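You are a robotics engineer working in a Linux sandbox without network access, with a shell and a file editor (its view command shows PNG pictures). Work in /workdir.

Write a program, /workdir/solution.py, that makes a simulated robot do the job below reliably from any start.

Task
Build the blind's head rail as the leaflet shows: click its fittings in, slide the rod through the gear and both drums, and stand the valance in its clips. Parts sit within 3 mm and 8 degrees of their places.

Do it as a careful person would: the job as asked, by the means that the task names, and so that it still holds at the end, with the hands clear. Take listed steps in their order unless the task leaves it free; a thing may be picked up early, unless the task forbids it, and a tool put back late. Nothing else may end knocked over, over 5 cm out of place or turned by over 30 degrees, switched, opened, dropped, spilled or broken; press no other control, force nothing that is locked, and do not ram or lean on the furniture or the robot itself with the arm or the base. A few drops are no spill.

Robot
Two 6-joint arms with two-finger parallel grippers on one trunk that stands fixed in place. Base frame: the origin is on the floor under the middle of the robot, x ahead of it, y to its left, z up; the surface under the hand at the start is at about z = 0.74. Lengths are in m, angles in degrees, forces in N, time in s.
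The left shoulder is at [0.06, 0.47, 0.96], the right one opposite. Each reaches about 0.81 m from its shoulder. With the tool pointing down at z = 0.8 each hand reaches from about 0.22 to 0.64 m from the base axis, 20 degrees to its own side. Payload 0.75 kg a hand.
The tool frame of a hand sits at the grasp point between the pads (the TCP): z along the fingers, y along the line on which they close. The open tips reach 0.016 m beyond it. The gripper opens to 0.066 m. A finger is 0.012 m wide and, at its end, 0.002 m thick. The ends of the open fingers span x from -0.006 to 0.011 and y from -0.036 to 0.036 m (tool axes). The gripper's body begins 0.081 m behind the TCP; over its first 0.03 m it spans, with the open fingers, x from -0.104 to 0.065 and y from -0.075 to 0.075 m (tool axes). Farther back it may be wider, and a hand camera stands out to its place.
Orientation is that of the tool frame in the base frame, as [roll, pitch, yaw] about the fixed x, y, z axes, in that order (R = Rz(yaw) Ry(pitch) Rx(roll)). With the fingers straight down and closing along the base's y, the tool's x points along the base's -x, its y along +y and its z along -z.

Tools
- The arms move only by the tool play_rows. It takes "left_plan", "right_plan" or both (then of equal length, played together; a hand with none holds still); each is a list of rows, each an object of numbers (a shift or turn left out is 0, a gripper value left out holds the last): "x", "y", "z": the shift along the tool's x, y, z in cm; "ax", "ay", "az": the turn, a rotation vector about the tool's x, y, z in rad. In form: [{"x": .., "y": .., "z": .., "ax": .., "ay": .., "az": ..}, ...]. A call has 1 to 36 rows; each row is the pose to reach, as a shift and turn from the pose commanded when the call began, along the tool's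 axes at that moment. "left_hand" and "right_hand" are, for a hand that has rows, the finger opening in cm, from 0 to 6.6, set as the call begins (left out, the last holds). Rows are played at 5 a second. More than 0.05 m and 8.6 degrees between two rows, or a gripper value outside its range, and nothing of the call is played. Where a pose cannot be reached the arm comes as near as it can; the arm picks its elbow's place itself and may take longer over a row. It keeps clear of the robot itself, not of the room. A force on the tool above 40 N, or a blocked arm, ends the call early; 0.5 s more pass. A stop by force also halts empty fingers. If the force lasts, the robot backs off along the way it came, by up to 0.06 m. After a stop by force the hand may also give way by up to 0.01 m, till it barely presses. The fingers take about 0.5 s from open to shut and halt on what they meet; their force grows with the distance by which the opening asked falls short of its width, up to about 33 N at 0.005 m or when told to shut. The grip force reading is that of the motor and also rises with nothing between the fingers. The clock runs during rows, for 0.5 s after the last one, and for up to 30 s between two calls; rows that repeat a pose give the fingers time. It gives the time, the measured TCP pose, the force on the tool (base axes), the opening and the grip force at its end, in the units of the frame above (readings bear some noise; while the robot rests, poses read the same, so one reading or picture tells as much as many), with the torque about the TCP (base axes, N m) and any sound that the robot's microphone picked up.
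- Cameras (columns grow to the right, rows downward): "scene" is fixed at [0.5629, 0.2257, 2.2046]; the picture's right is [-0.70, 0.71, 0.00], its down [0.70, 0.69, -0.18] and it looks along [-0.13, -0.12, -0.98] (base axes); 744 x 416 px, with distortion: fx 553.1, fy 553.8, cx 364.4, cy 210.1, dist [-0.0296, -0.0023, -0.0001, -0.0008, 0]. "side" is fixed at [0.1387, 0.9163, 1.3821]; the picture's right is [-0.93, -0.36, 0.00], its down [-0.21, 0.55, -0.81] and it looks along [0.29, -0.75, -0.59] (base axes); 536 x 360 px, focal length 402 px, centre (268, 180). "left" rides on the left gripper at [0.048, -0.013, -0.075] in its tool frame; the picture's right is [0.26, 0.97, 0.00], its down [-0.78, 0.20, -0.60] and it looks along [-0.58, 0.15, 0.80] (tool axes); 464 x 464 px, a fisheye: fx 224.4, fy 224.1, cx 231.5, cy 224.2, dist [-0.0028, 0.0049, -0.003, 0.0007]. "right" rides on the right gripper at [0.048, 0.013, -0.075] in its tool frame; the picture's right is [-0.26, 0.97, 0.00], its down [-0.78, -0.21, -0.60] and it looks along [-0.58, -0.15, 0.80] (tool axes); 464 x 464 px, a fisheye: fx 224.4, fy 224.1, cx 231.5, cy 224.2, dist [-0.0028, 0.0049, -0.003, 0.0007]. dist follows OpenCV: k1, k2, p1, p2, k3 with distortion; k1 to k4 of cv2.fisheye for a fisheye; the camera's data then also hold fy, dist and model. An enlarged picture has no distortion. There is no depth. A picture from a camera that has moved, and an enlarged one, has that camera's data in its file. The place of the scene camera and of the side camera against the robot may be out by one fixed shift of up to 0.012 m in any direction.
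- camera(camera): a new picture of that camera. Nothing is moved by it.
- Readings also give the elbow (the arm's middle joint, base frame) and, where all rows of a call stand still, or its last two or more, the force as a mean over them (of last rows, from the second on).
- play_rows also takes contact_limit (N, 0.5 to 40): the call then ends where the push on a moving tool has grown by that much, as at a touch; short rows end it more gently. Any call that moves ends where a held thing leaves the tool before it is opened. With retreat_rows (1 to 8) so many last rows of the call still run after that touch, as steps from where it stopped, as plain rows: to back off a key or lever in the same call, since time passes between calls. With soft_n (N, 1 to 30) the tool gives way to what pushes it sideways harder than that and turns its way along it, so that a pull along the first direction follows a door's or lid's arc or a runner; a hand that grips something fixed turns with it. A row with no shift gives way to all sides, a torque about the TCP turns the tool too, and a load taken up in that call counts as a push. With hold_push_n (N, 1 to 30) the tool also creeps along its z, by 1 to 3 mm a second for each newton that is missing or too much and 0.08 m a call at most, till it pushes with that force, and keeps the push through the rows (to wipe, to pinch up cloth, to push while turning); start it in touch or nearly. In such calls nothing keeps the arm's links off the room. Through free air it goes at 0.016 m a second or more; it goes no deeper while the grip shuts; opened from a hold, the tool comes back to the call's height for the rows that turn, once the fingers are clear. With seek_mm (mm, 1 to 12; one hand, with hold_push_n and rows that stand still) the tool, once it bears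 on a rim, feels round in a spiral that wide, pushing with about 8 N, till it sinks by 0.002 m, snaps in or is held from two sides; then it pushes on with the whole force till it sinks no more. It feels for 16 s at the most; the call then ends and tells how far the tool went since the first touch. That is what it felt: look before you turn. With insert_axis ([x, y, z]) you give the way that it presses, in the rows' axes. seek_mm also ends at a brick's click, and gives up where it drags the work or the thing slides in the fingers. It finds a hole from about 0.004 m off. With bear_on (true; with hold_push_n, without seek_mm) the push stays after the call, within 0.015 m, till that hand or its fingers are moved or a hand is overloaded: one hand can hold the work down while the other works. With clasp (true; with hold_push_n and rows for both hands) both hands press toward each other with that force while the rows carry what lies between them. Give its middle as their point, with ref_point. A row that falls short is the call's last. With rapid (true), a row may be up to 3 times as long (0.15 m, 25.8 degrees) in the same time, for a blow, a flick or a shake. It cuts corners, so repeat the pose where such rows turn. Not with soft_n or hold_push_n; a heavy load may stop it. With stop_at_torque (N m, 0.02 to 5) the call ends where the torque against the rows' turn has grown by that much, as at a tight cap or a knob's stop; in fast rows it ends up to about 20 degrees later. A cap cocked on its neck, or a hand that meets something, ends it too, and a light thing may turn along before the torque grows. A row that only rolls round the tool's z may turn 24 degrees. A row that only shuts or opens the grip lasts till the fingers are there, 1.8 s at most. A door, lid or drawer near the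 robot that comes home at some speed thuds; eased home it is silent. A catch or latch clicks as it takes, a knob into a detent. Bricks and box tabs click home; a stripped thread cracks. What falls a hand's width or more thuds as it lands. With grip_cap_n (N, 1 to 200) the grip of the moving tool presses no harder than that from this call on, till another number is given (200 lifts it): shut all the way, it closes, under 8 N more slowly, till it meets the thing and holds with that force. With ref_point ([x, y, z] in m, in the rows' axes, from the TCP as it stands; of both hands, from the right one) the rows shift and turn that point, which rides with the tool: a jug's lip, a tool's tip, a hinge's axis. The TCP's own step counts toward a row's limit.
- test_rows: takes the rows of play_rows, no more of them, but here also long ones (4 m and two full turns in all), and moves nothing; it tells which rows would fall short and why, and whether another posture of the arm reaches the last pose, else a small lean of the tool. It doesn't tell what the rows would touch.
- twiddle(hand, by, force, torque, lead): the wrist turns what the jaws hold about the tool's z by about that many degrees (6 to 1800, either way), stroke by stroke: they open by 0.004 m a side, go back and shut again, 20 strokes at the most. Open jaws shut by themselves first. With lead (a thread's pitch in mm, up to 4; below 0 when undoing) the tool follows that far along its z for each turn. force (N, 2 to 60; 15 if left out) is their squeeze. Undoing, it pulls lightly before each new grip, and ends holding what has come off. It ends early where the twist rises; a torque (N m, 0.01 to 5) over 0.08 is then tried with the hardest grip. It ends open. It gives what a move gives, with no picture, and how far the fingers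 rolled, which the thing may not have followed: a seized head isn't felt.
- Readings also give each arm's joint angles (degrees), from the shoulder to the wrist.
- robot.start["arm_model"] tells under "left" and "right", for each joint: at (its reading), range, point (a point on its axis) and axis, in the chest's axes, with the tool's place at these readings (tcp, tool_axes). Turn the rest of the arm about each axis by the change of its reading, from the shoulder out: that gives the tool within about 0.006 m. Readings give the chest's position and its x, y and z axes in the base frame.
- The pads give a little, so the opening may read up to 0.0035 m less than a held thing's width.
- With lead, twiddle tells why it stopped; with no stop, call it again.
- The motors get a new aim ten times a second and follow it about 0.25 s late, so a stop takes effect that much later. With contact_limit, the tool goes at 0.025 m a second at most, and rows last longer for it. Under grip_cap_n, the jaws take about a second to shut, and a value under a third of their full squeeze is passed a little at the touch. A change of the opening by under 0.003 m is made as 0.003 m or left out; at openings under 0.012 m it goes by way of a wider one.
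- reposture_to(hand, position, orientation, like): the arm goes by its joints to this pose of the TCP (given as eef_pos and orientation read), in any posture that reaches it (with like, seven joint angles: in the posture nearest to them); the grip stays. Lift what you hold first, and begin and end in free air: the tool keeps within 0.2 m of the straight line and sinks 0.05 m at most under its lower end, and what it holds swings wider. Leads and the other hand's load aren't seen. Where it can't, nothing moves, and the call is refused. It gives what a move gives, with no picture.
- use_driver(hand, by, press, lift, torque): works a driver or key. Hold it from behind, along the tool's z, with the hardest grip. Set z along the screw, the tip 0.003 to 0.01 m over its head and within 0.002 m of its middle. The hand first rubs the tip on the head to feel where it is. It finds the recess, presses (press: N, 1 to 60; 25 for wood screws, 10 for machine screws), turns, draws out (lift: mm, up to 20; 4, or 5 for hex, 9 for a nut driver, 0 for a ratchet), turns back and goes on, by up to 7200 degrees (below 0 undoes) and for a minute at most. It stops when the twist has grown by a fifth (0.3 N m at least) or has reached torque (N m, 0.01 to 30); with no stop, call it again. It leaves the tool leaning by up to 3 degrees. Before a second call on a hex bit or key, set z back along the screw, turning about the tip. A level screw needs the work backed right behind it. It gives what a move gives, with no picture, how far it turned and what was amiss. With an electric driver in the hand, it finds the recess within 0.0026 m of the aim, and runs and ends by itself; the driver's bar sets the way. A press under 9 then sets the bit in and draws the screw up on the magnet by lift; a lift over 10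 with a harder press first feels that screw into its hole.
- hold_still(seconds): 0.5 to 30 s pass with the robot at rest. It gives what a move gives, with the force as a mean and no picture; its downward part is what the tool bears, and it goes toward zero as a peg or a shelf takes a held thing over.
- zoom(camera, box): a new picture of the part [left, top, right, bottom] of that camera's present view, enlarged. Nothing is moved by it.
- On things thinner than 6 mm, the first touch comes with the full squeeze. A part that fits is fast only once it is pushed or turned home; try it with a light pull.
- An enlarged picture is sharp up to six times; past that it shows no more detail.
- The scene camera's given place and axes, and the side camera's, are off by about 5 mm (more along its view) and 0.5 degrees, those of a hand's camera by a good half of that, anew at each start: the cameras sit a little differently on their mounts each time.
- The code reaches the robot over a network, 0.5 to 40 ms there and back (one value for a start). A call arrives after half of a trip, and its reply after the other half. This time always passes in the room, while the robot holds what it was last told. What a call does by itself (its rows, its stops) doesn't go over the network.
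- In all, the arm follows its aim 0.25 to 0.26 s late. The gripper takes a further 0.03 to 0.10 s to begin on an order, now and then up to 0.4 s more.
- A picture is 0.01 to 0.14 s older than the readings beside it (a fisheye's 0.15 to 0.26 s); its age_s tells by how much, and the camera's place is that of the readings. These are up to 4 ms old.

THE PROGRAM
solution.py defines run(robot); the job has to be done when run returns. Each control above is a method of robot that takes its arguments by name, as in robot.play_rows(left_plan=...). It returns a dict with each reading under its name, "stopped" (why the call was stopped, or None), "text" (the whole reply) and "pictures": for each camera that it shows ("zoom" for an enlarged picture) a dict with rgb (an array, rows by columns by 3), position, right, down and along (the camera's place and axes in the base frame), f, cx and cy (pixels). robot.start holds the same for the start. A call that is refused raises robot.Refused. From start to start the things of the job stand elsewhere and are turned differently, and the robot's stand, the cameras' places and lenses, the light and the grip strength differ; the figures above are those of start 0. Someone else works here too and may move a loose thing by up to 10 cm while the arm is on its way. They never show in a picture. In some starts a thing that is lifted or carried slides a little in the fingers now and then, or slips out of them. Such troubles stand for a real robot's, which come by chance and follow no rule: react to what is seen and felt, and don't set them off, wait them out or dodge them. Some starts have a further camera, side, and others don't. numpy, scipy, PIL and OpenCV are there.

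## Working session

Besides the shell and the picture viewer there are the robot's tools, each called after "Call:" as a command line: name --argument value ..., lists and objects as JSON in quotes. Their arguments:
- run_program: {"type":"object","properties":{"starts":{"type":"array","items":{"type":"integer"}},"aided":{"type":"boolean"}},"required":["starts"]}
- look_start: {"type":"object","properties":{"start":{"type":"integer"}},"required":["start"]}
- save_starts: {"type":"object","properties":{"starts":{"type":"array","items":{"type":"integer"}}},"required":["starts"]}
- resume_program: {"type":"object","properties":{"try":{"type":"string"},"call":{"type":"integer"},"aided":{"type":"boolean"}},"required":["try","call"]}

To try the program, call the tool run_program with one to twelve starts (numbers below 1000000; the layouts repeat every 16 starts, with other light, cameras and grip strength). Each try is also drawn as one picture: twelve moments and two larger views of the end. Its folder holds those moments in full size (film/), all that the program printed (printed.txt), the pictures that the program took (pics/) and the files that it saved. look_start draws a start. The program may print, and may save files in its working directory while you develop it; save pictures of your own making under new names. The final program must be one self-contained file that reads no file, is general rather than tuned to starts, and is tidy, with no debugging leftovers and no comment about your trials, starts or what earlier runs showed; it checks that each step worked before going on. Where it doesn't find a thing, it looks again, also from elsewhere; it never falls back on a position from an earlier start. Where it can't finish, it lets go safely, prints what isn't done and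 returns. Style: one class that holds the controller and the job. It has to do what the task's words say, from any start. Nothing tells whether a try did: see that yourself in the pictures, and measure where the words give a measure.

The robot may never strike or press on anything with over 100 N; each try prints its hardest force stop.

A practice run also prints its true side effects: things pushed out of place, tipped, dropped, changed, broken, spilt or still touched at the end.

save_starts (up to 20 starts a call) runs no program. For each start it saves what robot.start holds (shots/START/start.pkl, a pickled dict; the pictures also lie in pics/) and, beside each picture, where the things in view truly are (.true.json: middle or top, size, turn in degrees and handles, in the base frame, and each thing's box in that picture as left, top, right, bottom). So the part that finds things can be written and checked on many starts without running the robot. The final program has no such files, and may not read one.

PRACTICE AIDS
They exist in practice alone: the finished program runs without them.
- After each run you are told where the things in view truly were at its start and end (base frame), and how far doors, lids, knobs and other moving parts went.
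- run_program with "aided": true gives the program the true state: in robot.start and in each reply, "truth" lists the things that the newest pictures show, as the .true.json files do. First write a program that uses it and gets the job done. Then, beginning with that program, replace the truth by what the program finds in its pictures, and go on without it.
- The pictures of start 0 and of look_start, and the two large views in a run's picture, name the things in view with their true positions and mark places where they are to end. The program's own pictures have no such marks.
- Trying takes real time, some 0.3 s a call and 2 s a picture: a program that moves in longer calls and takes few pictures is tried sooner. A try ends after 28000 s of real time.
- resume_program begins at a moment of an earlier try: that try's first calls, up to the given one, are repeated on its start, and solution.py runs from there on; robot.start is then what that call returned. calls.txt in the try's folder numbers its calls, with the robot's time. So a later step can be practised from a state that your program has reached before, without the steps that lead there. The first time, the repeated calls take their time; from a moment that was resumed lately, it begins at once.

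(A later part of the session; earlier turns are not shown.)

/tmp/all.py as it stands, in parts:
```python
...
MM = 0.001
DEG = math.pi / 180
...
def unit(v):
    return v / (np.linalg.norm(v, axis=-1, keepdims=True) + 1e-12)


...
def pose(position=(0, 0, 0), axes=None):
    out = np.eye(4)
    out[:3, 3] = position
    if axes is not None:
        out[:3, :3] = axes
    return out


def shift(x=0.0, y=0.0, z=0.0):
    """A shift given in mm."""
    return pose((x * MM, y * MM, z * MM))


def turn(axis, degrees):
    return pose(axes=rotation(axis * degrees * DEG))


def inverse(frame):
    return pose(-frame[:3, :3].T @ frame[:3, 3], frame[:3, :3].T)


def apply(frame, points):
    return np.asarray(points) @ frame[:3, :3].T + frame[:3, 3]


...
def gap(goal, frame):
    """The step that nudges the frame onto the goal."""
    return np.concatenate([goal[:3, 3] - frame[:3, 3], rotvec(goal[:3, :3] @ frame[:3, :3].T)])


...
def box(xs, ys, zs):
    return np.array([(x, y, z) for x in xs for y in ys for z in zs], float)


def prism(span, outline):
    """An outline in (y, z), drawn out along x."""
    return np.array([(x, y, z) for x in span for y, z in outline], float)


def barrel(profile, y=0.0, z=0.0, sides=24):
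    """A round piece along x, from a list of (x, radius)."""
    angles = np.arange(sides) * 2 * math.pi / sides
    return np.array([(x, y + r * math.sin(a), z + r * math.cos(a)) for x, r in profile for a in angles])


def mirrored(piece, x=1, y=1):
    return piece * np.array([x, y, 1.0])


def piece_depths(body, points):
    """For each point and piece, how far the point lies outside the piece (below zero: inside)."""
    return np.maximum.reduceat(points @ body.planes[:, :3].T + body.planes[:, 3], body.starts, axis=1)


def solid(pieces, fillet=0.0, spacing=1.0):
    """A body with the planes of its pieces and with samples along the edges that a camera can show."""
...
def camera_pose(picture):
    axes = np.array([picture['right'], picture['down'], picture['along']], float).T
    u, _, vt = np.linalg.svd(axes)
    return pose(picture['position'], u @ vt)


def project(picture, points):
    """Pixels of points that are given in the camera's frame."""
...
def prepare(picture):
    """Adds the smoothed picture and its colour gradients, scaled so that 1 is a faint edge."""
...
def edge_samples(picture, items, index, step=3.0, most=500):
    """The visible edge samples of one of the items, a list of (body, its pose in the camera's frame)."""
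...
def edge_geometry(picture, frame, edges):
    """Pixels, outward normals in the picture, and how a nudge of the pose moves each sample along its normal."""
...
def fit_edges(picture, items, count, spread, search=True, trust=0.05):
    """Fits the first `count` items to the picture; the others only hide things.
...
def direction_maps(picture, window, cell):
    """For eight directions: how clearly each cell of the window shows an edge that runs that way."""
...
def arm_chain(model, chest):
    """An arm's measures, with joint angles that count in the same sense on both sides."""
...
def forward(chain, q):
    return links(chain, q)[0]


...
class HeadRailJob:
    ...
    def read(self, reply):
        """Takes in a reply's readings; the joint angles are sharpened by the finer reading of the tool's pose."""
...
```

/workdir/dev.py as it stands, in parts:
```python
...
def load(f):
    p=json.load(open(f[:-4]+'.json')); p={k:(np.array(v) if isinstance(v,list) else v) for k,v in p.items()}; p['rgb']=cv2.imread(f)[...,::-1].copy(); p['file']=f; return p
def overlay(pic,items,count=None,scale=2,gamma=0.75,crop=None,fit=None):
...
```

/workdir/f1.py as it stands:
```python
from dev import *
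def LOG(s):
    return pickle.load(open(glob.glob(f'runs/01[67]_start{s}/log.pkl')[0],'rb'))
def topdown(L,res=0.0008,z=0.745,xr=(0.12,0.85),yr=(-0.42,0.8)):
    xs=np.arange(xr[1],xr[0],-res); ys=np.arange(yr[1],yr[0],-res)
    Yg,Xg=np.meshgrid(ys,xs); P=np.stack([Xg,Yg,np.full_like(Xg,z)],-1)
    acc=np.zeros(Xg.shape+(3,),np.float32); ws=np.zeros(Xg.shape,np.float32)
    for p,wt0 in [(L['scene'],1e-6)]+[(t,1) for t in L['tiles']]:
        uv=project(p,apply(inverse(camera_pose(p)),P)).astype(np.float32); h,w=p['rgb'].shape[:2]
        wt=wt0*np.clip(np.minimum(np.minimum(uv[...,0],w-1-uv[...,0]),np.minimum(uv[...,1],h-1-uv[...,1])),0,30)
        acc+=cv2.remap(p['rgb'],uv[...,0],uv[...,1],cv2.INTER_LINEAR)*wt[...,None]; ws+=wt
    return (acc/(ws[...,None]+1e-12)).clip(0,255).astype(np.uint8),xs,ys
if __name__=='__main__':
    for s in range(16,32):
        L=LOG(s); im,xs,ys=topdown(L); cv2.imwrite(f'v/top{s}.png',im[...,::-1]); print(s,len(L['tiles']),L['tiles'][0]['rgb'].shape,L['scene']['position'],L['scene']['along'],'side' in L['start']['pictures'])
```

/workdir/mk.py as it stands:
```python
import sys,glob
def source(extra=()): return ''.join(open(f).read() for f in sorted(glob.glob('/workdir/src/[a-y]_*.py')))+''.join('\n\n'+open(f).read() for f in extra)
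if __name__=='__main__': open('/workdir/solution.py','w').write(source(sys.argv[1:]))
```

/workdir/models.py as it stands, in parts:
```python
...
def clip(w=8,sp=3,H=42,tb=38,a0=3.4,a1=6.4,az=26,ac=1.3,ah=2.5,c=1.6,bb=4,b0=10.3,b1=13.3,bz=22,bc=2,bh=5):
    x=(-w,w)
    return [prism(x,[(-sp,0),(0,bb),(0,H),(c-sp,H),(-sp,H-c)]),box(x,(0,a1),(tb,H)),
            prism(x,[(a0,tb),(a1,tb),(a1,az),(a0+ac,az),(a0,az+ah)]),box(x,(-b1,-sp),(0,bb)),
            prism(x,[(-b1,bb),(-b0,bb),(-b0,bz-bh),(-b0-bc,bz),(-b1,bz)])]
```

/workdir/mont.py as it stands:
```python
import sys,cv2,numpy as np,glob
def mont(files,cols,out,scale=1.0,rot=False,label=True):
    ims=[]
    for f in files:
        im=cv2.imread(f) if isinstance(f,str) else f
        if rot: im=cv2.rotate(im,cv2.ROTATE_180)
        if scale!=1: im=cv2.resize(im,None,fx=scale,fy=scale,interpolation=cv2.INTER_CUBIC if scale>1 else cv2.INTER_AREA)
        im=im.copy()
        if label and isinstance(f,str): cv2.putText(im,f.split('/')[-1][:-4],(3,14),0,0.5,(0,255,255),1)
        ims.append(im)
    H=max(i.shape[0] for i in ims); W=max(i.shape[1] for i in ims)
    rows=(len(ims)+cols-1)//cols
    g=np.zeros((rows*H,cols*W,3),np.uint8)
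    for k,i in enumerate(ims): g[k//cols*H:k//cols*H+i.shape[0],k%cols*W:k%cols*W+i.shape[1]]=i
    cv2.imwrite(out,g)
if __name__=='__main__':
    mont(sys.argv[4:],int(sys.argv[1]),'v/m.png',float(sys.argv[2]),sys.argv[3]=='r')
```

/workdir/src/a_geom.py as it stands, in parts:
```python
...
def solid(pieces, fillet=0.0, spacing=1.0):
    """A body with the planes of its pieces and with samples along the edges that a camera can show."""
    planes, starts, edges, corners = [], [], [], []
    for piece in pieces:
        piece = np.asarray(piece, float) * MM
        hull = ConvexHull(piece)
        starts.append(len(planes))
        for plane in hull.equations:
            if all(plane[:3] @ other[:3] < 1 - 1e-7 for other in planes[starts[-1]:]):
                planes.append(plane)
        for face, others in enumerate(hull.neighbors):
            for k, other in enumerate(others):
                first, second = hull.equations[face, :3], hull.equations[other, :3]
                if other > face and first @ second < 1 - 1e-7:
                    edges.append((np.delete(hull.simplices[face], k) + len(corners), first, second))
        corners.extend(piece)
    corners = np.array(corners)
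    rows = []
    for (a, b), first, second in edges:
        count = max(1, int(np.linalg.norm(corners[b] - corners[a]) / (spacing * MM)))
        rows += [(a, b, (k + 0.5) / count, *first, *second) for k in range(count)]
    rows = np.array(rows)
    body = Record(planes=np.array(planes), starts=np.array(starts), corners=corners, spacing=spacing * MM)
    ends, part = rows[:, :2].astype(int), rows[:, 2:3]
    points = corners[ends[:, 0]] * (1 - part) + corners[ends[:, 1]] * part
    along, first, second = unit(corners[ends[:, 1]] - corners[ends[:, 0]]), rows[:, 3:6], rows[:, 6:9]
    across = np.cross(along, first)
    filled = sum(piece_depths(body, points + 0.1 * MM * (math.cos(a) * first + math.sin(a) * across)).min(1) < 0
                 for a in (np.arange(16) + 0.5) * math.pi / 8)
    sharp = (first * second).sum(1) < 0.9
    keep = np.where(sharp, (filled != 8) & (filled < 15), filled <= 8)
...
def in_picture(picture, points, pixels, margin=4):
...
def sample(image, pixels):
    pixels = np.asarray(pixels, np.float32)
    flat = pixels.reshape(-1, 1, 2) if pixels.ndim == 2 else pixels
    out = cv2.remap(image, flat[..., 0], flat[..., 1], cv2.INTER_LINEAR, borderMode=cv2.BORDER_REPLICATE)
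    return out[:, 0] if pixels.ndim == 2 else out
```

View /workdir/v/m.png

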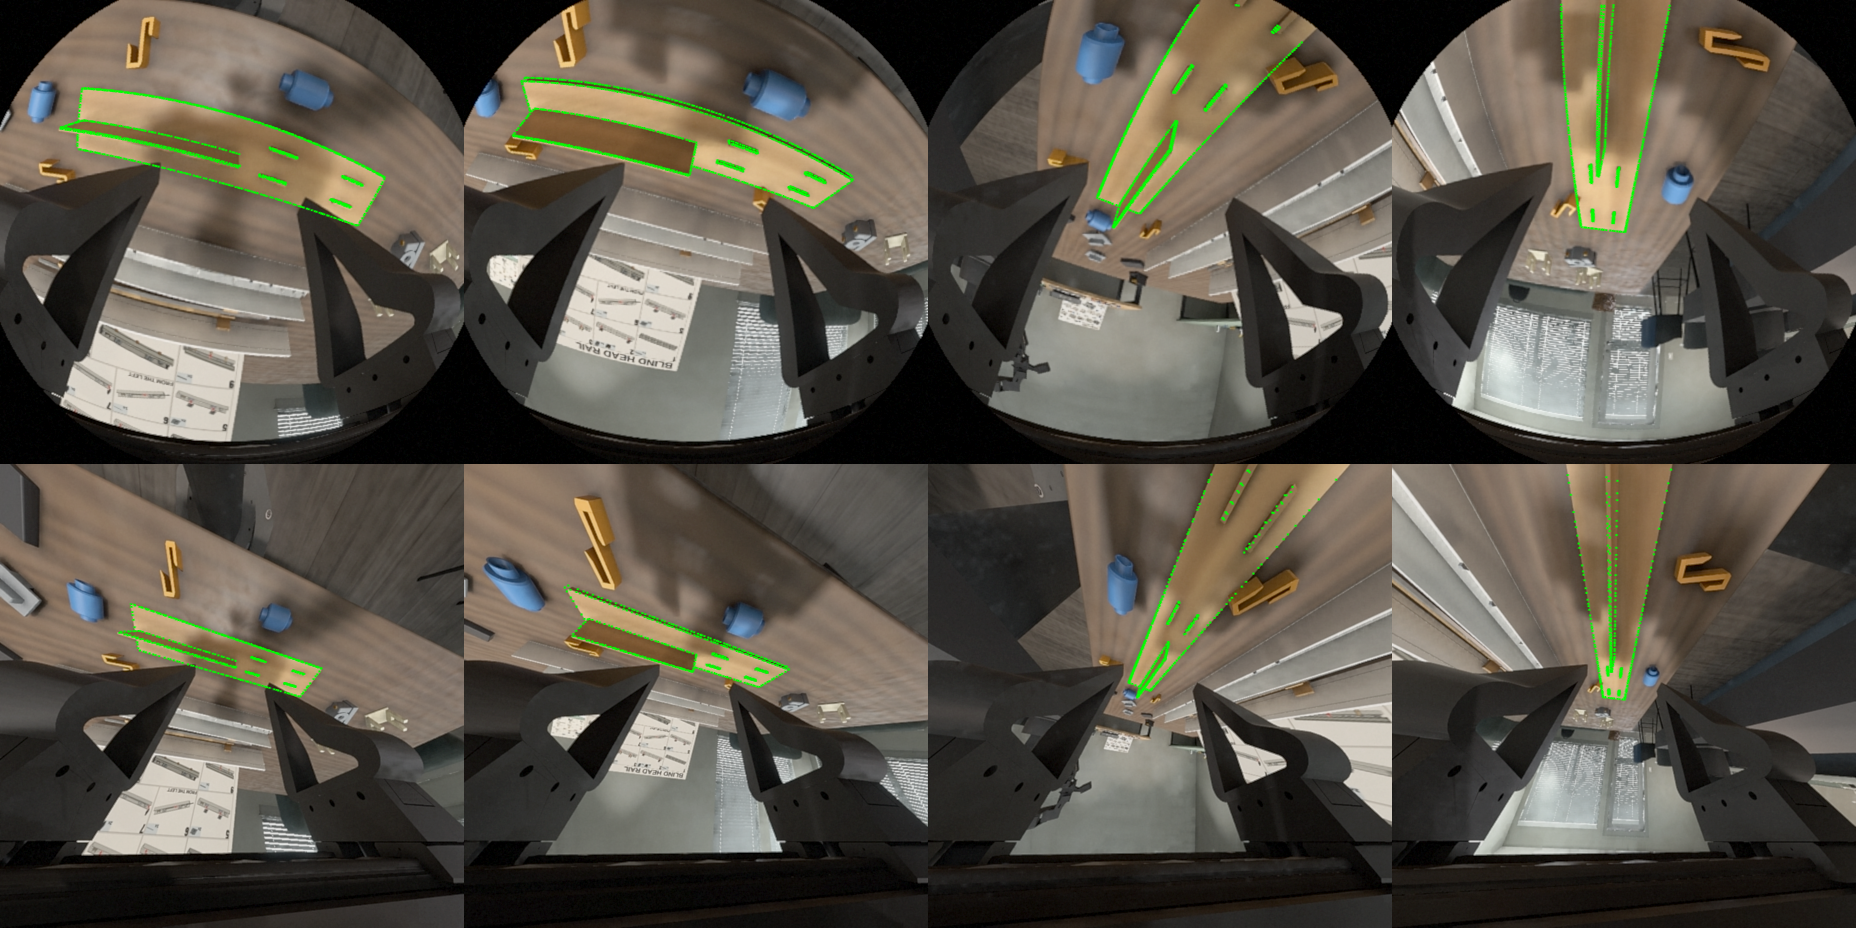

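```bash
cd /workdir; cat > f6.py <<'EOF'
from f4 import *
R=[]
for s in range(16,32):
    L=LOG(s); st=L['start']; rows=[]
    for h,q,aim,j in L['moves']:
        ch=arm_chain(st['arm_model'][h],st['chest position'])
        if abs(q[0])<74*DEG: rows.append(np.r_[(j-q)/DEG,gap(forward(ch,j),forward(ch,q))[:3]/MM])
    rows=np.array(rows); R.append(rows)
    if s<22: print(s,rows.mean(0),rows.std(0))
R=np.vstack(R); print(R.mean(0),R.std(0),np.abs(R).max(0))
ch=arm_chain(st['arm_model']['left'],st['chest position']); print(ch.low/DEG,ch.high/DEG,ch.shoulder)
ch=arm_chain(st['arm_model']['right'],st['chest position']); print(ch.low/DEG,ch.high/DEG,ch.shoulder)
# leaflet
def leaf(w=210,d=200,h=220):
    return [prism((-w,w),[(0,0),(d,h),(d+1,h-1),(1,0)])]
ims=[]
for s in (16,17,23,28,31,25):
    L=LOG(s); ims.append((255*(L['scene']['rgb'][...,::-1]/255.)**0.75).astype(np.uint8))
mont(ims,2,'v/m.png',1)
EOF
python3 f6.py
```

```text
16 [ 0.03  0.01  0.01 -0.02 -0.05  0.   -0.17  0.16 -0.19] [0.11 0.1  0.18 0.16 0.19 0.29 0.59 0.86 0.68]
17 [-0.01 -0.    0.06 -0.04 -0.08 -0.01 -0.59 -0.34 -0.34] [0.14 0.2  0.3  0.23 0.26 0.39 0.83 1.2  1.16]
18 [-0.14  0.09 -0.13 -0.01 -0.04 -0.22  0.82 -0.9  -0.04] [0.2  0.24 0.23 0.18 0.11 0.48 0.61 1.68 0.86]
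19 [ 0.04  0.03 -0.02 -0.03 -0.01  0.04 -0.2   0.14 -0.12] [0.1  0.07 0.06 0.17 0.1  0.24 0.44 0.76 0.63]
20 [-0.04  0.1  -0.06 -0.03 -0.04 -0.02  0.1  -0.35 -0.61] [0.15 0.15 0.21 0.16 0.19 0.3  0.83 1.04 1.18]
21 [ 0.04  0.05  0.    0.01  0.06 -0.26 -0.52  0.12 -0.4 ] [0.18 0.18 0.19 0.15 0.21 1.06 1.19 0.87 1.1 ]
[ 0.    0.05 -0.02 -0.01 -0.02 -0.05 -0.12 -0.01 -0.31] [0.16 0.19 0.26 0.18 0.21 0.54 0.93 1.15 0.95] [0.68 0.71 1.   0.53 0.59 4.24 3.72 5.5  3.09]
[-175. -104.    2. -175. -105. -175.] [175.  70. 178. 175. 126. 175.] [0.06 0.47 0.96]
[-175. -104.    2. -175. -105. -175.] [175.  70. 178. 175. 126. 175.] [ 0.06 -0.47  0.96]
```

View /workdir/v/m.png

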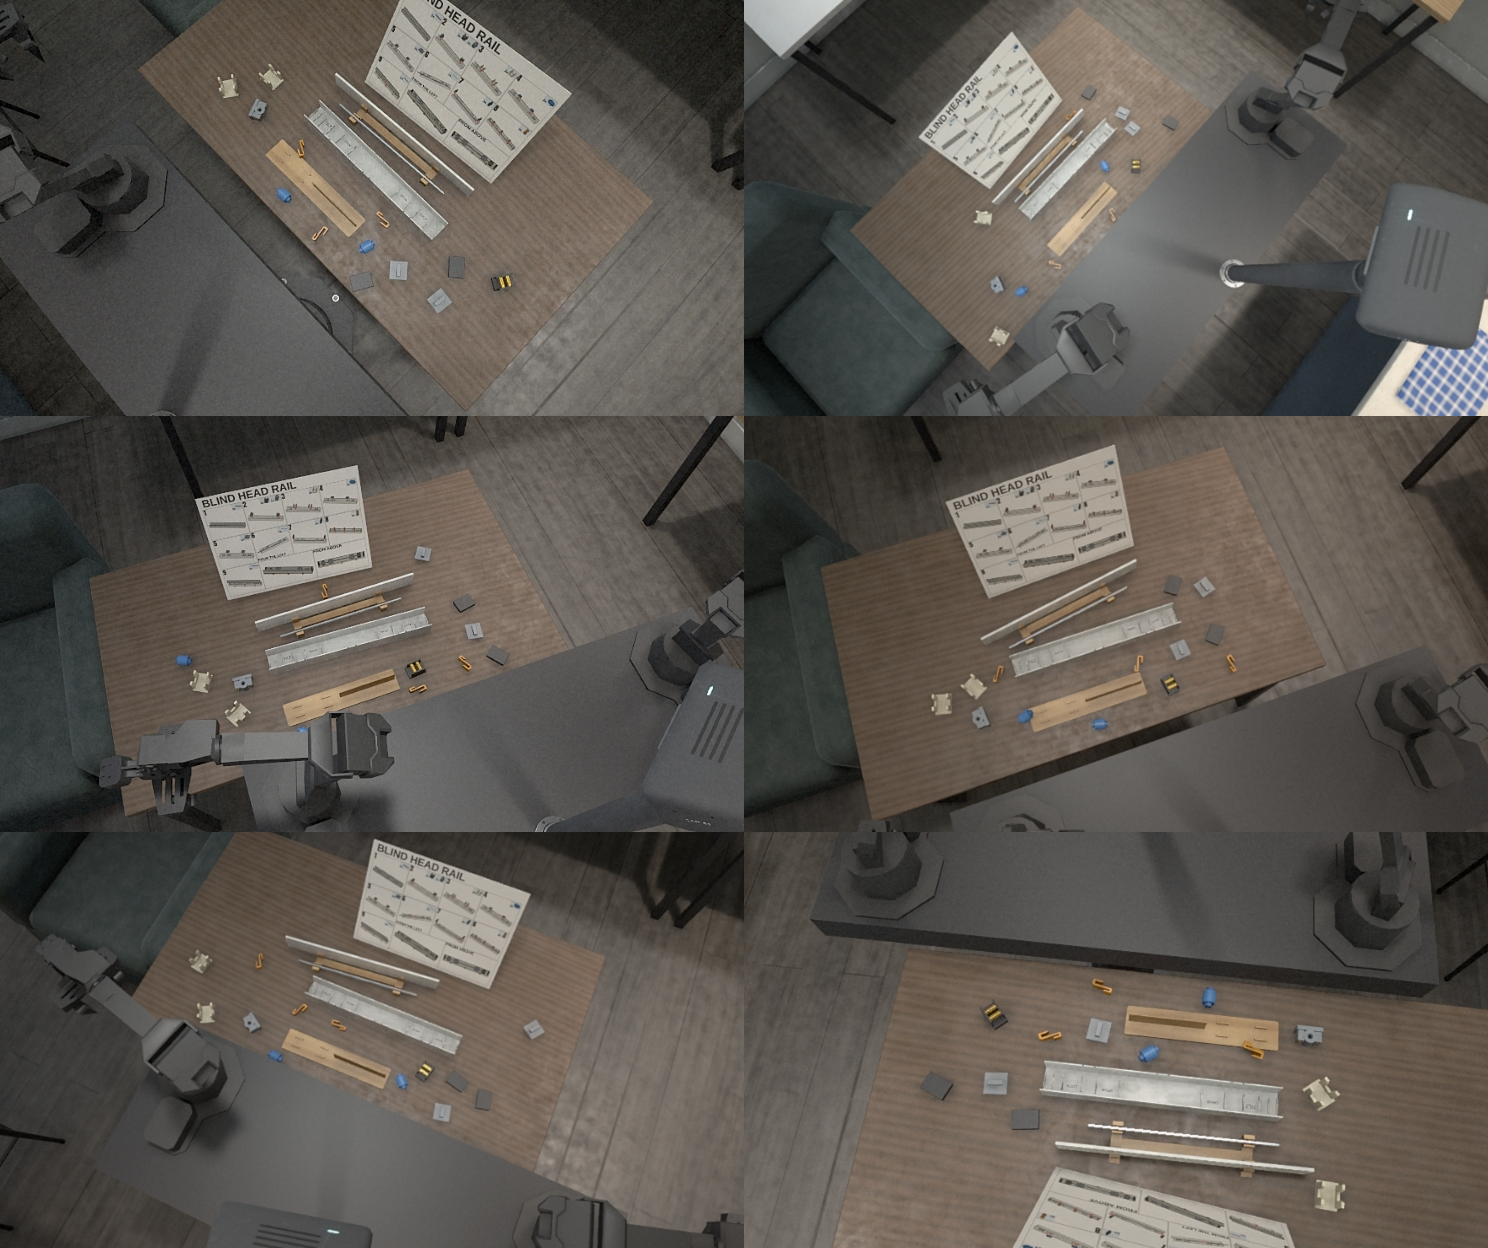

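```bash
cd /workdir; cat > f7.py <<'EOF'
from f4 import *
from scipy.optimize import least_squares
def fitleaf(s,px):
    p=LOG(s)['scene']; C=inverse(camera_pose(p)); px=np.array(px,float)
    def f(v):
        T=pose([v[0],v[1],0.74])@turn(Z,v[2]); P=np.array([(-v[3],0,0),(v[3],0,0),(v[3],v[4],v[5]),(-v[3],v[4],v[5])])
        return (project(p,apply(C@T,P))-px).ravel()
    r=least_squares(f,[0.65,0.1,-90,0.2,0.2,0.2]); print(s,r.x*[1e3,1e3,1,1e3,1e3,1e3],np.abs(r.fun).max())
fitleaf(23,[(228,184),(371,151),(358,50),(195,83)])
fitleaf(28,[(989-744,598-416),(1133-744,547-416),(1115-744,445-416),(946-744,501-416)])
fitleaf(31,[(354,939-832),(492,989-832),(530,893-832),(375,840-832)])
fitleaf(17,[(990-744,188),(1060-744,95),(1012-744,33),(919-744,138)])
def ray(s,u,v,z):
    p=LOG(s)['scene']; C=inverse(camera_pose(p))
    r=least_squares(lambda x:project(p,apply(C,np.array([[x[0],x[1],z]])))[0]-(u,v),[0.2,0]); return r.x*1e3
for z in (0.80,0.83,0.86):
    print(z,ray(25,812-744,918-832,z),ray(25,1438-744,982-832,z),ray(23,236,736-416,z),ray(23,690,597-416,z),ray(28,1424-744,647-416,z),ray(17,1262-744,73,z))
EOF
python3 f7.py
```

```text
23 [632.76 320.43 -94.67 208.08 139.14 273.01] 0.3129205279217615
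28 [690.4  180.14 -87.9  206.63 146.25 269.45] 0.12418174670560234
31 [631.48  79.36 -88.13 211.69 160.67 250.78] 1.3323262607809738
17 [634.26 106.6  -84.05 216.01 157.96 233.92] 1.3424825377104526
0.8 [ 174.78 -611.65] [167.12 623.  ] [245.05 590.82] [ 204.87 -661.12] [ 179.93 -614.09] [ 144.28 -640.34]
0.83 [ 190.48 -591.16] [183.07 604.9 ] [235.44 586.75] [ 196.18 -636.43] [ 178.21 -594.55] [ 143.17 -616.25]
0.86 [ 206.19 -570.67] [199.01 586.8 ] [225.83 582.69] [ 187.49 -611.73] [ 176.5  -575.01] [ 142.06 -592.16]
```

```bash
cd /workdir; cat > src/d_shapes.py <<'EOF'


# ---------------------------------------------------------------- the gripper (mm, in the tool's frame)

TABLE = 0.74
OPEN = 0.066
TIP = shift(3.8, 0, 15.6)       # the middle between the fingertips


def finger_pieces():
    """The finger on the +y side of the shut gripper."""
    def corners(x, z, outer):
        return [(x, 0.098 * (15.65 - z) - 0.1, z), (x, outer, z)]

    front, back = corners(19.2, -38.5, 25.7), corners(-22.9, -44.6, 28.5)
    knuckle = [p for a in np.arange(24) * math.pi / 12 for p in corners(21.1 + 7.8 * math.sin(a), 7.8 * math.cos(a) - 51.3, 24.2)]
    root = front + corners(-22.9, -44.6, 24.2) + corners(-26.3, -56, 24.2) + corners(21.1, -56, 24.2)
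    return [np.vstack([box((-1.4, 9.0), (-0.1, 0.02), (15.65,)), front, back]), np.array(knuckle), np.array(root)]


def hand_probes():
    """Points on the hand's surface: their places, how they move with the opening, and the room that each needs."""
    rows = []
    for depth in (0, 2, 4.5, 7, 10, 13, 16, 20, 24, 28, 33, 38, 44, 50, 57, 65, 74, 85):
        x0, x1, y0, y1 = (np.interp(depth, (0, 54, 62, 85), side) for side in
                          ((-2, -21.5, -26, -27), (9.5, 21, 29, 27), (0, 5.3, 6, 6), (0.8, 26, 26, 24)))
        xs = np.linspace(x0, x1, 5)
        ring = [(x, y1) for x in xs] + [(x, y0) for x in xs[::2]] + [(x, (y0 + y1) / 2) for x in (x0, x1)]
        rows += [(x, side * y, 15.65 - depth, side / 2, max(depth - 25, 0) * 0.06) for x, y in ring for side in (1, -1)]
    body = [box(np.linspace(-27, 27, 4), np.linspace(-75, 75, 11), (-81,)), box((-27, 27), (-75, -38, 0, 38, 75), (-105,)),
            box((43, 54, 65), (-24, -8, 8, 24), (-73, -90)), box((-104, -85, -66, -47), (-21, 0, 21), (-94, -125)),
            box((-35, 35), (-35, 35), (-140, -175, -215))]
    rows = np.array(rows + [(*point, 0, 5) for point in np.vstack(body)])
    return Record(points=rows[:, :3] * MM, spread=rows[:, 3:4] * Y, room=rows[:, 4] * MM)


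FINGERS = [solid([mirrored(piece, 1, side) for piece in finger_pieces()]) for side in (1, -1)]
FINGER_ROOTS = [solid([box((-24, 19), (-side * 6, side * 22), (-81, -54))], spacing=20) for side in (1, -1)]
PALM = solid([box((-27, 30), (-75, 75), (-110, -80))], spacing=20)
HAND = hand_probes()
PLATFORM = solid([box((-200, 185), (-605, 605), (780, 835))], spacing=50)


# ---------------------------------------------------------------- the kit (mm; x along the rail, z up)

def both_ways(piece, x=-1, y=1):
    return [piece, mirrored(piece, x, y)]


def rail_pieces():
    ribs = (-220.6, -205.2, -187.2, -157.1, -121.8, -77.7, 77.7, 121.8, 150.1, 186.3, 205.2, 220.6)
    nubs = [x + side * 10.9 for x in (-139, 0, 139) for side in (1, -1)]
    return ([box((-222, 222), (-28.5, 28.5), (0, 1.9))] + both_ways(box((-222, 222), (26.1, 28.5), (0, 39.8)), 1, -1)
            + [box((x - 1, x + 1), (-15.1, 15.1), (1.9, 7.5)) for x in ribs]
            + [box((x - 1.5, x + 1.5), (-28.5, -26.1), (39.8, 42.5)) for x in nubs])


def rest_pieces():
    blocks = [((-13, 63), (0, 6)), ((-12.9, 8.6), (6, 16)), ((-12.9, -5.3), (6, 22.2)), ((5.3, 8.6), (6, 22.2)),
              ((33.4, 39.4), (6, 25.8)), ((47.3, 53.4), (6, 25.8))]
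    return [box((-110, 110), (15.2, 35), (0, 6))] + [p for ys, zs in blocks for p in both_ways(box((110, 130), ys, zs))]


def board_pieces():
    return ([box((-150, 150), (-30, 30), (0, 6)), box((-6, 144), (0, 1.8), (6, 40))]
            + [box((x - 12.5, x + 12.5), (y - 0.8, y + 0.8), (6, 8.6)) for x in (-115, -40) for y in (-12.8, 12.8)])


def cradle_pieces():
    post = prism((15, 20), [(7.55, 3.2), (20.1, 3.2), (20.1, 34.6), (11, 34.6), (7.55, 24.7)])
    return ([box((-20, 20), (-25, 25), (0, 3.2))] + both_ways(box((15, 20), (-7.55, 7.55), (3.2, 13.4)))
            + both_ways(post) + both_ways(mirrored(post, 1, -1)))


def clip_pieces():
    span = (-7.9, 7.9)
    return [prism(span, [(-3, 0), (0, 4.1), (0, 42), (-1.4, 42), (-3, 40.4)]), box(span, (0, 6.4), (38.2, 42)),
            prism(span, [(3.3, 38.2), (6.4, 38.2), (6.4, 26.1), (4.6, 26.1), (3.3, 28.6)]), box(span, (-13.1, -3), (0, 4.1)),
            prism(span, [(-13.1, 4.1), (-10, 4.1), (-10, 16.2), (-12, 21.2), (-13.1, 21.2)])]


def resting_poses(body, twins, rolls):
    """The poses in which the body can lie on a level top, the steadiest first."""
    cells = np.random.default_rng(0).uniform(body.low, body.high, (4000, 3))
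    middle = cells[piece_depths(body, cells).min(1) < 0].mean(0)
    planes, found = ConvexHull(body.corners).equations, []
    for plane in planes[np.argsort(-(planes[:, :3] @ middle + planes[:, 3]))]:
        down = plane[:3]
        if any((twin[:3, :3] @ down) @ other[2, :3] < -0.97 or (rolls and abs(abs(down[0]) - abs(other[2, 0])) < 0.3)
               for other in found for twin in twins):
            continue
        forth = unit(np.cross(Y if abs(down[1]) < 0.8 else Z, -down))
        frame = pose((0, 0, -plane[3]), [forth, np.cross(-down, forth), -down])
        corners = apply(frame, body.corners)
        foot = ConvexHull(corners[corners[:, 2] < 0.01 * MM, :2]).equations
        if (foot[:, :2] @ apply(frame, middle)[:2] + foot[:, 2]).max() < -0.8 * MM:
            frame[:2, 3] = -apply(frame, body.centre)[:2]
            found.append(frame)
    return found


def kind(name, pieces, fillet=0.0, spacing=1.0, twins=(), rolls=False, count=1, rests=None, **more):
    """A kind of thing. Its twins are the turns about its middle that leave it looking the same."""
    body = solid(pieces, fillet, spacing)
    twins = [np.eye(4)] + [pose(body.centre) @ turn(axis, 180) @ pose(-body.centre) for axis in twins]
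    return Record(name=name, body=body, twins=twins, rolls=rolls, count=count,
                  rests=rests or resting_poses(body, twins, rolls), **more)


RAIL = kind('head rail', rail_pieces(), 0.3, 1.5, rests=[np.eye(4)])
REST = kind('rest', rest_pieces(), 0.0, 1.5, rests=[np.eye(4)])
BOARD = kind('board', board_pieces(), 0.0, 1.5, rests=[np.eye(4)])
LEAFLET = kind('leaflet', [prism((-210, 210), [(0, 0), (148, 257), (149, 256.4), (1, 0)])], 0.0, 3.0, rests=[np.eye(4)])
ROD = kind('tilt rod', [barrel([(-176, 1.5), (-168, 3.46), (168, 3.46), (176, 1.5)], sides=6)], 0.0, 1.5, (X, Y, Z), True,
           rests=[shift(z=3) @ turn(X, 30)])
VALANCE = kind('valance', [box((-225, 225), (-3, 3), (0, 52))], 0.3, 1.5, (Z,), rests=[np.eye(4)])
GEAR = kind('tilt gear', [box((-13, 13), (-25, 25), (0, 8.4)), barrel([(-13, 13), (13, 13)], 0, 20.6)]
            + both_ways(box((-11.2, 11.2), (10.7, 22.8), (8.4, 28.8)), 1, -1), 0.8, twins=(Z,))
LOCK = kind('cord lock', [box((-16, 16), (-25, 25), (0, 8.3))] + both_ways(box((12.3, 16), (-20, 20), (8.3, 31.7)))
            + both_ways(barrel([(-12.3, 4.8), (12.3, 4.8)], 8.1, 23.6, 16), 1, -1), 0.5, twins=(Z,))
CRADLE = kind('drum cradle', cradle_pieces(), 0.3, twins=(Z,), count=2)
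DRUM = kind('ladder drum', [barrel([(-20, 7), (20, 7)]), barrel([(-13.5, 11.6), (-12, 13), (12, 13), (13.5, 11.6)])],
            twins=(X, Y, Z), rolls=True, count=2)
COVER = kind('drum cover', [box((-21, 21), (-22, 22), (7.3, 9.7)), box((-4.9, 4.9), (-14.7, 14.7), (9.7, 19.8))]
             + both_ways(prism((15, 20), [(-9.2, 7.3), (9.2, 7.3), (-7, 0), (7, 0)])), 0.3, twins=(Z,), count=2)
PLATE = kind('end plate', [box((-5.5, 5.5), (-25.5, 25.5), (0, 36.7))], 0.3, twins=(X, Y, Z), count=2)
CLIP = kind('valance clip', clip_pieces(), 0.2, 0.7, count=3)
FITTINGS = [GEAR, LOCK, CRADLE, DRUM, COVER, PLATE, CLIP]
EOF
cat > f8.py <<'EOF'
import time; t=time.time()
from dev import *
print(time.time()-t)
for k in FITTINGS:
    print(k.name,[(tuple(np.round(-r[2,:3],2)),round(apply(r,k.body.centre)[2]/MM,1)) for r in k.rests])
print(len(HAND.points))
EOF
python3 f8.py | sed 's/np.float64//g'; grep -n "fillet\|solid(" t4.py t5.py | head
```

```text
0.5335774421691895
tilt gear [(((1.0), (0.0), (0.0)), (13.0)), (((-0.0), (-0.0), (-1.0)), (16.8)), (((0.0), (0.22), (0.98)), (16.7)), (((-0.0), (0.99), (0.11)), (24.0))]
cord lock [(((-0.0), (-0.0), (-1.0)), (15.8)), (((1.0), (-0.0), (-0.0)), (16.0)), (((0.0), (0.0), (1.0)), (15.8)), (((-0.0), (0.98), (0.21)), (22.9))]
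drum cradle [(((-0.0), (-0.0), (-1.0)), (17.3)), (((1.0), (0.0), (0.0)), (20.0)), (((-0.0), (0.99), (0.15)), (22.5)), (((-0.0), (-0.0), (1.0)), (17.3))]
ladder drum [(((-0.0), (0.61), (-0.79)), (12.9)), (((1.0), (-0.0), (-0.0)), (20.0))]
drum cover [(((-0.0), (-0.0), (-1.0)), (9.9)), (((0.0), (0.0), (1.0)), (9.9)), (((-0.53), (-0.0), (0.85)), (11.0))]
end plate [(((1.0), (-0.0), (-0.0)), (5.5)), (((-0.0), (-0.0), (-1.0)), (18.4)), (((0.0), (-1.0), (0.0)), (25.5))]
valance clip [(((-0.0), (0.96), (-0.28)), (7.9)), (((1.0), (0.0), (0.0)), (7.9)), (((-1.0), (0.0), (0.0)), (7.9)), (((-0.0), (-0.89), (0.47)), (8.7)), (((-0.0), (-1.0), (0.0)), (9.8))]
474
t4.py:14:    fn,fil,L=jobs[name]; par=defaults(fn); body=solid(fn(**par),fil,0.5); views=[]
t5.py:20:        out+=[overlay(p,[(solid(hand(r['left_grip_width']/MM)),T)],scale=2,gamma=0.5)]
t5.py:23:        out+=[overlay(z,[(solid(hand(r['left_grip_width']/MM)),T)],scale=2,gamma=0.5)]
```

```bash
cd /workdir; cat > src/e_find.py <<'EOF'


# ---------------------------------------------------------------- finding things in a view from above

GRAIN = 0.8 * MM                            # the size of a pixel on the table
WORK_AREA = (0.15, 0.86, -0.46, 0.82)       # x from, x to, y from, y to


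def overhead(views, area):
    """Joins pictures from one place, a list of (picture, camera pose), into one that looks straight down."""
    eye = views[0][1][:3, 3]
    xs, ys = np.arange(area[1], area[0], -GRAIN), np.arange(area[3], area[2], -GRAIN)
    grid = np.stack(np.broadcast_arrays(xs[:, None], ys[None], TABLE), -1)
    total, weights = np.zeros(grid.shape, np.float32), np.zeros(grid.shape[:2], np.float32)
    coarse = cv2.resize(grid, None, fx=0.25, fy=0.25, interpolation=cv2.INTER_AREA)
    for picture, camera in views:
        points = apply(inverse(camera), coarse)
        pixels = project(picture, points)
        inside = in_picture(picture, points, pixels, 1).astype(np.uint8)
        weight = np.minimum(cv2.distanceTransform(inside, cv2.DIST_L1, 3), 6) ** 2 * (picture['f'] / 1000) ** 8
        pixels, weight = (cv2.resize(a.astype(np.float32), None, fx=4, fy=4) for a in (pixels, weight))
        window = np.s_[:min(len(xs), len(weight)), :min(len(ys), weight.shape[1])]
        total[window] += (sample(picture['rgb'], pixels) * weight[..., None])[window]
        weights[window] += weight[window]
    valid = weights > 0
    rgb = total / np.where(valid, weights, 1)[..., None]
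    rgb[~valid] = np.median(rgb[::5, ::5][valid[::5, ::5]], axis=0)
    return dict(rgb=rgb, valid=valid, position=eye, right=-Y, down=-X, along=-Z, f=(eye[2] - TABLE) / GRAIN,
                cx=(ys[0] - eye[1]) / GRAIN + 0.5, cy=(xs[0] - eye[0]) / GRAIN + 0.5)


def spot_at(picture, camera, pixel, height):
    """The point on the table under the place, this high above it, that a pixel of a view from above shows."""
    ray = camera[:3, :3] @ (pixel[0] + 0.5 - picture['cx'], pixel[1] + 0.5 - picture['cy'], picture['f'])
    return camera[:3, 3] + ray * (TABLE + height - camera[2, 3]) / ray[2] - height * Z


def silhouette(picture, body, frame, mask=None, value=1):
    """The pixels that a body covers; its pose is given in the camera's frame."""
    mask = np.zeros(picture['rgb'].shape[:2], np.uint8) if mask is None else mask
    for corners in np.split(project(picture, apply(frame, body.corners)), body.splits):
        cv2.fillConvexPoly(mask, cv2.convexHull(np.rint(np.clip(corners, -4000, 4000) * 8).astype(np.int32)), value, shift=3)
    return mask


def outline_matches(picture, camera, body, frames, reach, cell, others=()):
    """Slides each of these poses over the table, and gives the best place of each with how well its edges match."""
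    if ('maps', cell) not in picture:
        maps = direction_maps(prepare(picture), np.s_[:, :], cell)
        maps = cv2.GaussianBlur(cv2.dilate(maps, np.ones((2, 2), np.uint8), anchor=(1, 1)), (0, 0), 0.8)
        picture['maps', cell] = np.ascontiguousarray((maps - 0.5 * cv2.blur(maps, (11, 11))).transpose(2, 0, 1))
    span, back, matches = int(reach / GRAIN / cell), inverse(camera), []
    maps = picture['maps', cell]
    for frame in frames:
        edges = edge_samples(picture, [(body, back @ frame), *others], 0, 3.0, 70)
        if len(edges.points) < 10:
            continue
        pixels, normals, _ = edge_geometry(picture, back @ frame, edges)
        directions = np.rint(np.arctan2(normals[:, 1], normals[:, 0]) * 8 / math.pi).astype(int) % 8
        score = np.zeros((2 * span + 1, 2 * span + 1), np.float32)
        for (u, v), direction, weight in zip(((pixels + 0.5) / cell + 0.5).astype(int) - span, directions, edges.weight):
            patch = maps[direction, max(v, 0):max(v + 2 * span + 1, 0), max(u, 0):max(u + 2 * span + 1, 0)]
            score[max(-v, 0):max(-v, 0) + patch.shape[0], max(-u, 0):max(-u, 0) + patch.shape[1]] += np.float32(weight) * patch
        v, u = np.unravel_index(score.argmax(), score.shape)
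        step = camera[:3, :2] @ (u - span, v - span) * cell * (camera[2, 3] - frame[2, 3] - 0.01) / picture['f']
        matches.append((score.max() / edges.weight.sum(), pose((*step[:2], 0)) @ frame))
    return sorted(matches, key=lambda match: -match[0])


def lying_spread(camera, frame, place, spin, lift=0.1, tilt=0.1):
    """The spread, in the camera's axes, of a pose that may be off along the table (mm, degrees)."""
    return np.kron(np.eye(2), camera[:3, :3].T) @ np.diag(np.array([place, place, lift, tilt, tilt, spin]) * np.repeat([MM, DEG], 3))
EOF
python3 - <<'EOF'
import re
s=open('/workdir/src/a_geom.py').read()
s=s.replace("planes, starts, edges, corners = [], [], [], []","planes, starts, edges, corners, splits = [], [], [], [], []")
s=s.replace("        corners.extend(piece)\n","        corners.extend(piece)\n        splits.append(len(corners))\n")
s=s.replace("body = Record(planes=np.array(planes), starts=np.array(starts), corners=corners, spacing=spacing * MM)","body = Record(planes=np.array(planes), starts=np.array(starts), corners=corners, splits=splits[:-1], spacing=spacing * MM)")
open('/workdir/src/a_geom.py','w').write(s)
EOF
cat > f9.py <<'EOF'
from f1 import *
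KINDS={k.name:k for k in FITTINGS+[RAIL,ROD,VALANCE]}
def scene_of(L): return overhead([(p,camera_pose(p)) for p in [L['scene']]+L['tiles']],WORK_AREA)
if __name__=='__main__':
    out={}
    for s in range(16,32):
        L=LOG(s); t0=time.time(); pic=scene_of(L); C=camera_pose(pic); t1=time.time(); res=[]
        for t in L['truth']:
            k=KINDS[t['name']]
            if k in (ROD,VALANCE): continue
            rests=k.rests[:1] if k is not CLIP else k.rests[1:3]
            yaws=range(0,360,10) if k is not RAIL else np.arange(-100,-80,1)
            m=outline_matches(pic,C,k.body,[pose([*t['centre'][:2],TABLE])@turn(Z,y)@r for r in rests for y in yaws],0.025,2)
            fs=[fit_edges(pic,[(k.body,inverse(C)@f)],1,lying_spread(C,f,2,5),False) for _,f in m[:3]]
            fs=[f for f in fs if f is not None]
            if not fs: continue
            f=max(fs,key=lambda f:f.found[0]); res.append((k.name,C@f.frames[0],f.found[0],m[0][0],t))
        print(s,round(t1-t0,1),round(time.time()-t1,1),' '.join(f'{n.split()[1][:4]}:{f:.2f}/{m:.2f}' for n,_,f,m,_ in res))
        out[s]=res
        cv2.imwrite(f'v/det{s}.png',overlay(pic,[(KINDS[n].body,inverse(C)@F) for n,F,*_ in res],scale=1))
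    pickle.dump(out,open('det.pkl','wb'))
EOF
python3 f9.py
```

```text
16 0.2 0.8 rail:0.53/0.38 drum:0.34/0.32 drum:0.53/0.36 gear:0.48/0.37 lock:0.46/0.40 crad:0.61/0.45 cove:0.65/0.56 plat:0.54/0.45 crad:0.56/0.40 cove:0.71/0.51 plat:0.60/0.49 clip:0.55/0.42 clip:0.82/0.52 clip:0.83/0.51
17 0.2 0.8 rail:0.55/0.40 drum:0.48/0.35 drum:0.45/0.37 gear:0.49/0.38 lock:0.42/0.43 crad:0.55/0.41 cove:0.61/0.51 plat:0.53/0.36 crad:0.56/0.37 cove:0.57/0.45 plat:0.71/0.40 clip:0.62/0.57 clip:0.53/0.37 clip:0.84/0.53
18 0.1 0.8 rail:0.57/0.41 drum:0.47/0.35 drum:0.48/0.39 gear:0.44/0.30 lock:0.57/0.43 crad:0.59/0.50 cove:0.68/0.53 plat:0.71/0.44 crad:0.60/0.47 cove:0.64/0.54 plat:0.57/0.51 clip:0.66/0.56 clip:0.72/0.51 clip:0.52/0.49
19 0.2 0.8 rail:0.50/0.36 drum:0.42/0.37 drum:0.42/0.31 gear:0.42/0.32 lock:0.46/0.45 crad:0.56/0.44 cove:0.65/0.49 plat:0.56/0.35 crad:0.60/0.46 cove:0.61/0.47 plat:0.63/0.38 clip:0.54/0.50 clip:0.67/0.47 clip:0.72/0.54
20 0.2 0.8 rail:0.55/0.43 drum:0.42/0.38 drum:0.48/0.39 gear:0.46/0.38 lock:0.60/0.40 crad:0.68/0.51 cove:0.71/0.54 plat:0.62/0.46 crad:0.58/0.44 cove:0.71/0.47 plat:0.66/0.39 clip:0.52/0.44 clip:0.66/0.47 clip:0.85/0.49
21 0.2 0.8 rail:0.50/0.38 drum:0.43/0.33 drum:0.45/0.36 gear:0.46/0.39 lock:0.57/0.41 crad:0.58/0.41 cove:0.55/0.47 plat:0.51/0.34 crad:0.59/0.43 cove:0.63/0.44 plat:0.55/0.32 clip:0.71/0.46 clip:0.60/0.44 clip:0.77/0.48
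22 0.1 0.8 rail:0.56/0.37 drum:0.47/0.38 drum:0.39/0.33 gear:0.52/0.41 lock:0.56/0.46 crad:0.62/0.43 cove:0.63/0.48 plat:0.63/0.41 crad:0.67/0.49 cove:0.67/0.56 plat:0.64/0.46 clip:0.60/0.44 clip:0.65/0.54 clip:0.90/0.60
23 0.1 0.9 rail:0.60/0.43 drum:0.48/0.36 drum:0.22/0.19 gear:0.45/0.37 lock:0.59/0.42 crad:0.59/0.47 cove:0.59/0.47 plat:0.71/0.42 crad:0.61/0.46 cove:0.57/0.51 plat:0.64/0.41 clip:0.62/0.47 clip:0.49/0.47 clip:0.67/0.46
24 0.2 0.8 rail:0.78/0.60 drum:0.52/0.38 drum:0.54/0.41 gear:0.44/0.40 lock:0.60/0.47 crad:0.74/0.50 cove:0.55/0.48 plat:0.66/0.46 crad:0.68/0.50 cove:0.64/0.51 plat:0.58/0.32 clip:0.87/0.57 clip:0.66/0.56 clip:0.75/0.57
25 0.1 0.9 rail:0.69/0.49 drum:0.53/0.40 drum:0.49/0.39 gear:0.52/0.42 lock:0.49/0.40 crad:0.64/0.46 cove:0.56/0.51 plat:0.52/0.39 crad:0.64/0.46 cove:0.59/0.50 plat:0.68/0.46 clip:0.33/0.38 clip:0.65/0.44 clip:0.64/0.47
26 0.2 0.8 rail:0.77/0.51 drum:0.59/0.41 drum:0.52/0.39 gear:0.47/0.39 lock:0.60/0.50 crad:0.71/0.50 cove:0.63/0.52 plat:0.65/0.40 crad:0.67/0.46 cove:0.67/0.52 plat:0.70/0.44 clip:0.74/0.54 clip:0.72/0.49 clip:0.70/0.49
27 0.2 0.8 rail:0.60/0.41 drum:0.52/0.39 drum:0.46/0.38 gear:0.63/0.44 lock:0.60/0.43 crad:0.66/0.51 cove:0.72/0.55 plat:0.63/0.47 crad:0.68/0.49 cove:0.68/0.50 plat:0.73/0.47 clip:0.65/0.47 clip:0.61/0.51 clip:0.73/0.55
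28 0.2 0.8 rail:0.46/0.38 drum:0.41/0.28 drum:0.21/0.25 gear:0.58/0.41 lock:0.46/0.41 crad:0.54/0.37 cove:0.57/0.51 plat:0.53/0.33 crad:0.65/0.49 cove:0.50/0.45 plat:0.52/0.40 clip:0.78/0.51 clip:0.74/0.55 clip:0.57/0.44
29 0.2 0.8 rail:0.39/0.32 drum:0.40/0.34 drum:0.45/0.31 gear:0.38/0.32 lock:0.48/0.39 crad:0.66/0.44 cove:0.63/0.42 plat:0.56/0.38 crad:0.52/0.38 cove:0.69/0.50 plat:0.55/0.41 clip:0.78/0.54 clip:0.53/0.48 clip:0.79/0.46
30 0.2 0.8 rail:0.68/0.55 drum:0.47/0.35 drum:0.47/0.35 gear:0.57/0.40 lock:0.61/0.48 crad:0.59/0.49 cove:0.54/0.46 plat:0.68/0.43 crad:0.69/0.51 cove:0.55/0.46 plat:0.68/0.44 clip:0.68/0.56 clip:0.78/0.56 clip:0.59/0.47
31 0.1 0.8 rail:0.51/0.42 drum:0.50/0.36 drum:0.35/0.31 gear:0.51/0.37 lock:0.43/0.39 crad:0.59/0.44 cove:0.71/0.49 plat:0.64/0.36 crad:0.61/0.46 cove:0.67/0.48 plat:0.62/0.42 clip:0.50/0.39 clip:0.61/0.45 clip:0.63/0.48
```

```bash
cd /workdir; cat > f10.py <<'EOF'
from f9 import *
D=pickle.load(open('det.pkl','rb')); ims=[]; stats={}
for s in range(16,32):
    L=LOG(s); pic=scene_of(L); C=camera_pose(pic); prepare(pic)
    sm=np.log(pic['smooth']+4); 
    small=cv2.resize(pic['smooth'],None,fx=1/8,fy=1/8,interpolation=cv2.INTER_AREA).astype(np.uint8)
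    bg=np.log(cv2.resize(cv2.medianBlur(small,31),sm.shape[1::-1]).astype(np.float32)+4)
    d=sm-bg; ft=np.stack([d.mean(2),d[...,0]-d[...,1],d[...,2]-d[...,1]],-1)
    for n,F,*_ in D[s]:
        m=cv2.erode(silhouette(pic,KINDS[n].body,inverse(C)@F),np.ones((2,2)))>0
        stats.setdefault(n,[]).append(np.r_[np.median(ft[m],0),ft[m].std(0)])
        if n!='head rail' and s<26: ims.append(overlay(pic,[(KINDS[n].body,inverse(C)@F)],scale=1.5,crop=140))
    stats.setdefault('table',[]).append(np.r_[np.median(ft[300:700,100:1400].reshape(-1,3),0),np.percentile(np.abs(ft[300:700,100:1400].reshape(-1,3)),70,axis=0)])
    stats.setdefault('bg',[]).append(np.r_[bg[500,700].mean(),bg[500,700,0]-bg[500,700,1],bg[500,700,2]-bg[500,700,1],0,0,0])
for n,v in stats.items(): v=np.array(v); print(n,v.mean(0),'sd',v[:,:3].std(0),'min',v[:,:3].min(0),'max',v[:,:3].max(0))
mont(ims,13,'v/m.png',1)
EOF
python3 f10.py
```

```text
head rail [ 0.55 -0.13  0.1   0.25  0.03  0.04] sd [0.03 0.01 0.01] min [ 0.48 -0.14  0.08] max [ 0.6  -0.11  0.11]
ladder drum [ 0.03 -0.56  0.5   0.26  0.13  0.08] sd [0.11 0.1  0.09] min [-0.28 -0.66  0.04] max [ 0.2  -0.09  0.58]
tilt gear [ 0.46 -0.19  0.18  0.41  0.05  0.07] sd [0.02 0.01 0.02] min [ 0.42 -0.21  0.14] max [ 0.52 -0.16  0.21]
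cord lock [-0.42 -0.05  0.06  0.54  0.09  0.29] sd [0.13 0.01 0.03] min [-0.66 -0.07  0.01] max [-0.24 -0.02  0.11]
drum cradle [ 0.67 -0.1  -0.01  0.25  0.02  0.03] sd [0.07 0.02 0.03] min [ 0.36 -0.13 -0.04] max [ 0.75 -0.05  0.11]
drum cover [ 0.42 -0.17  0.15  0.17  0.02  0.01] sd [0.03 0.02 0.03] min [ 0.3  -0.2   0.06] max [ 0.47 -0.09  0.19]
end plate [-0.12 -0.13  0.13  0.26  0.03  0.03] sd [0.06 0.02 0.02] min [-0.23 -0.17  0.1 ] max [ 0.05 -0.09  0.18]
valance clip [ 0.06  0.2  -0.41  0.48  0.08  0.19] sd [0.3  0.04 0.16] min [-0.47  0.06 -0.78] max [ 0.57  0.27 -0.05]
table [ 0.01 -0.    0.01  0.15  0.03  0.04] sd [0.01 0.   0.  ] min [-0.   -0.01  0.  ] max [ 0.02 -0.    0.01]
bg [ 4.5   0.12 -0.17  0.    0.    0.  ] sd [0.14 0.04 0.07] min [ 4.21  0.07 -0.28] max [ 4.75  0.22 -0.04]
```

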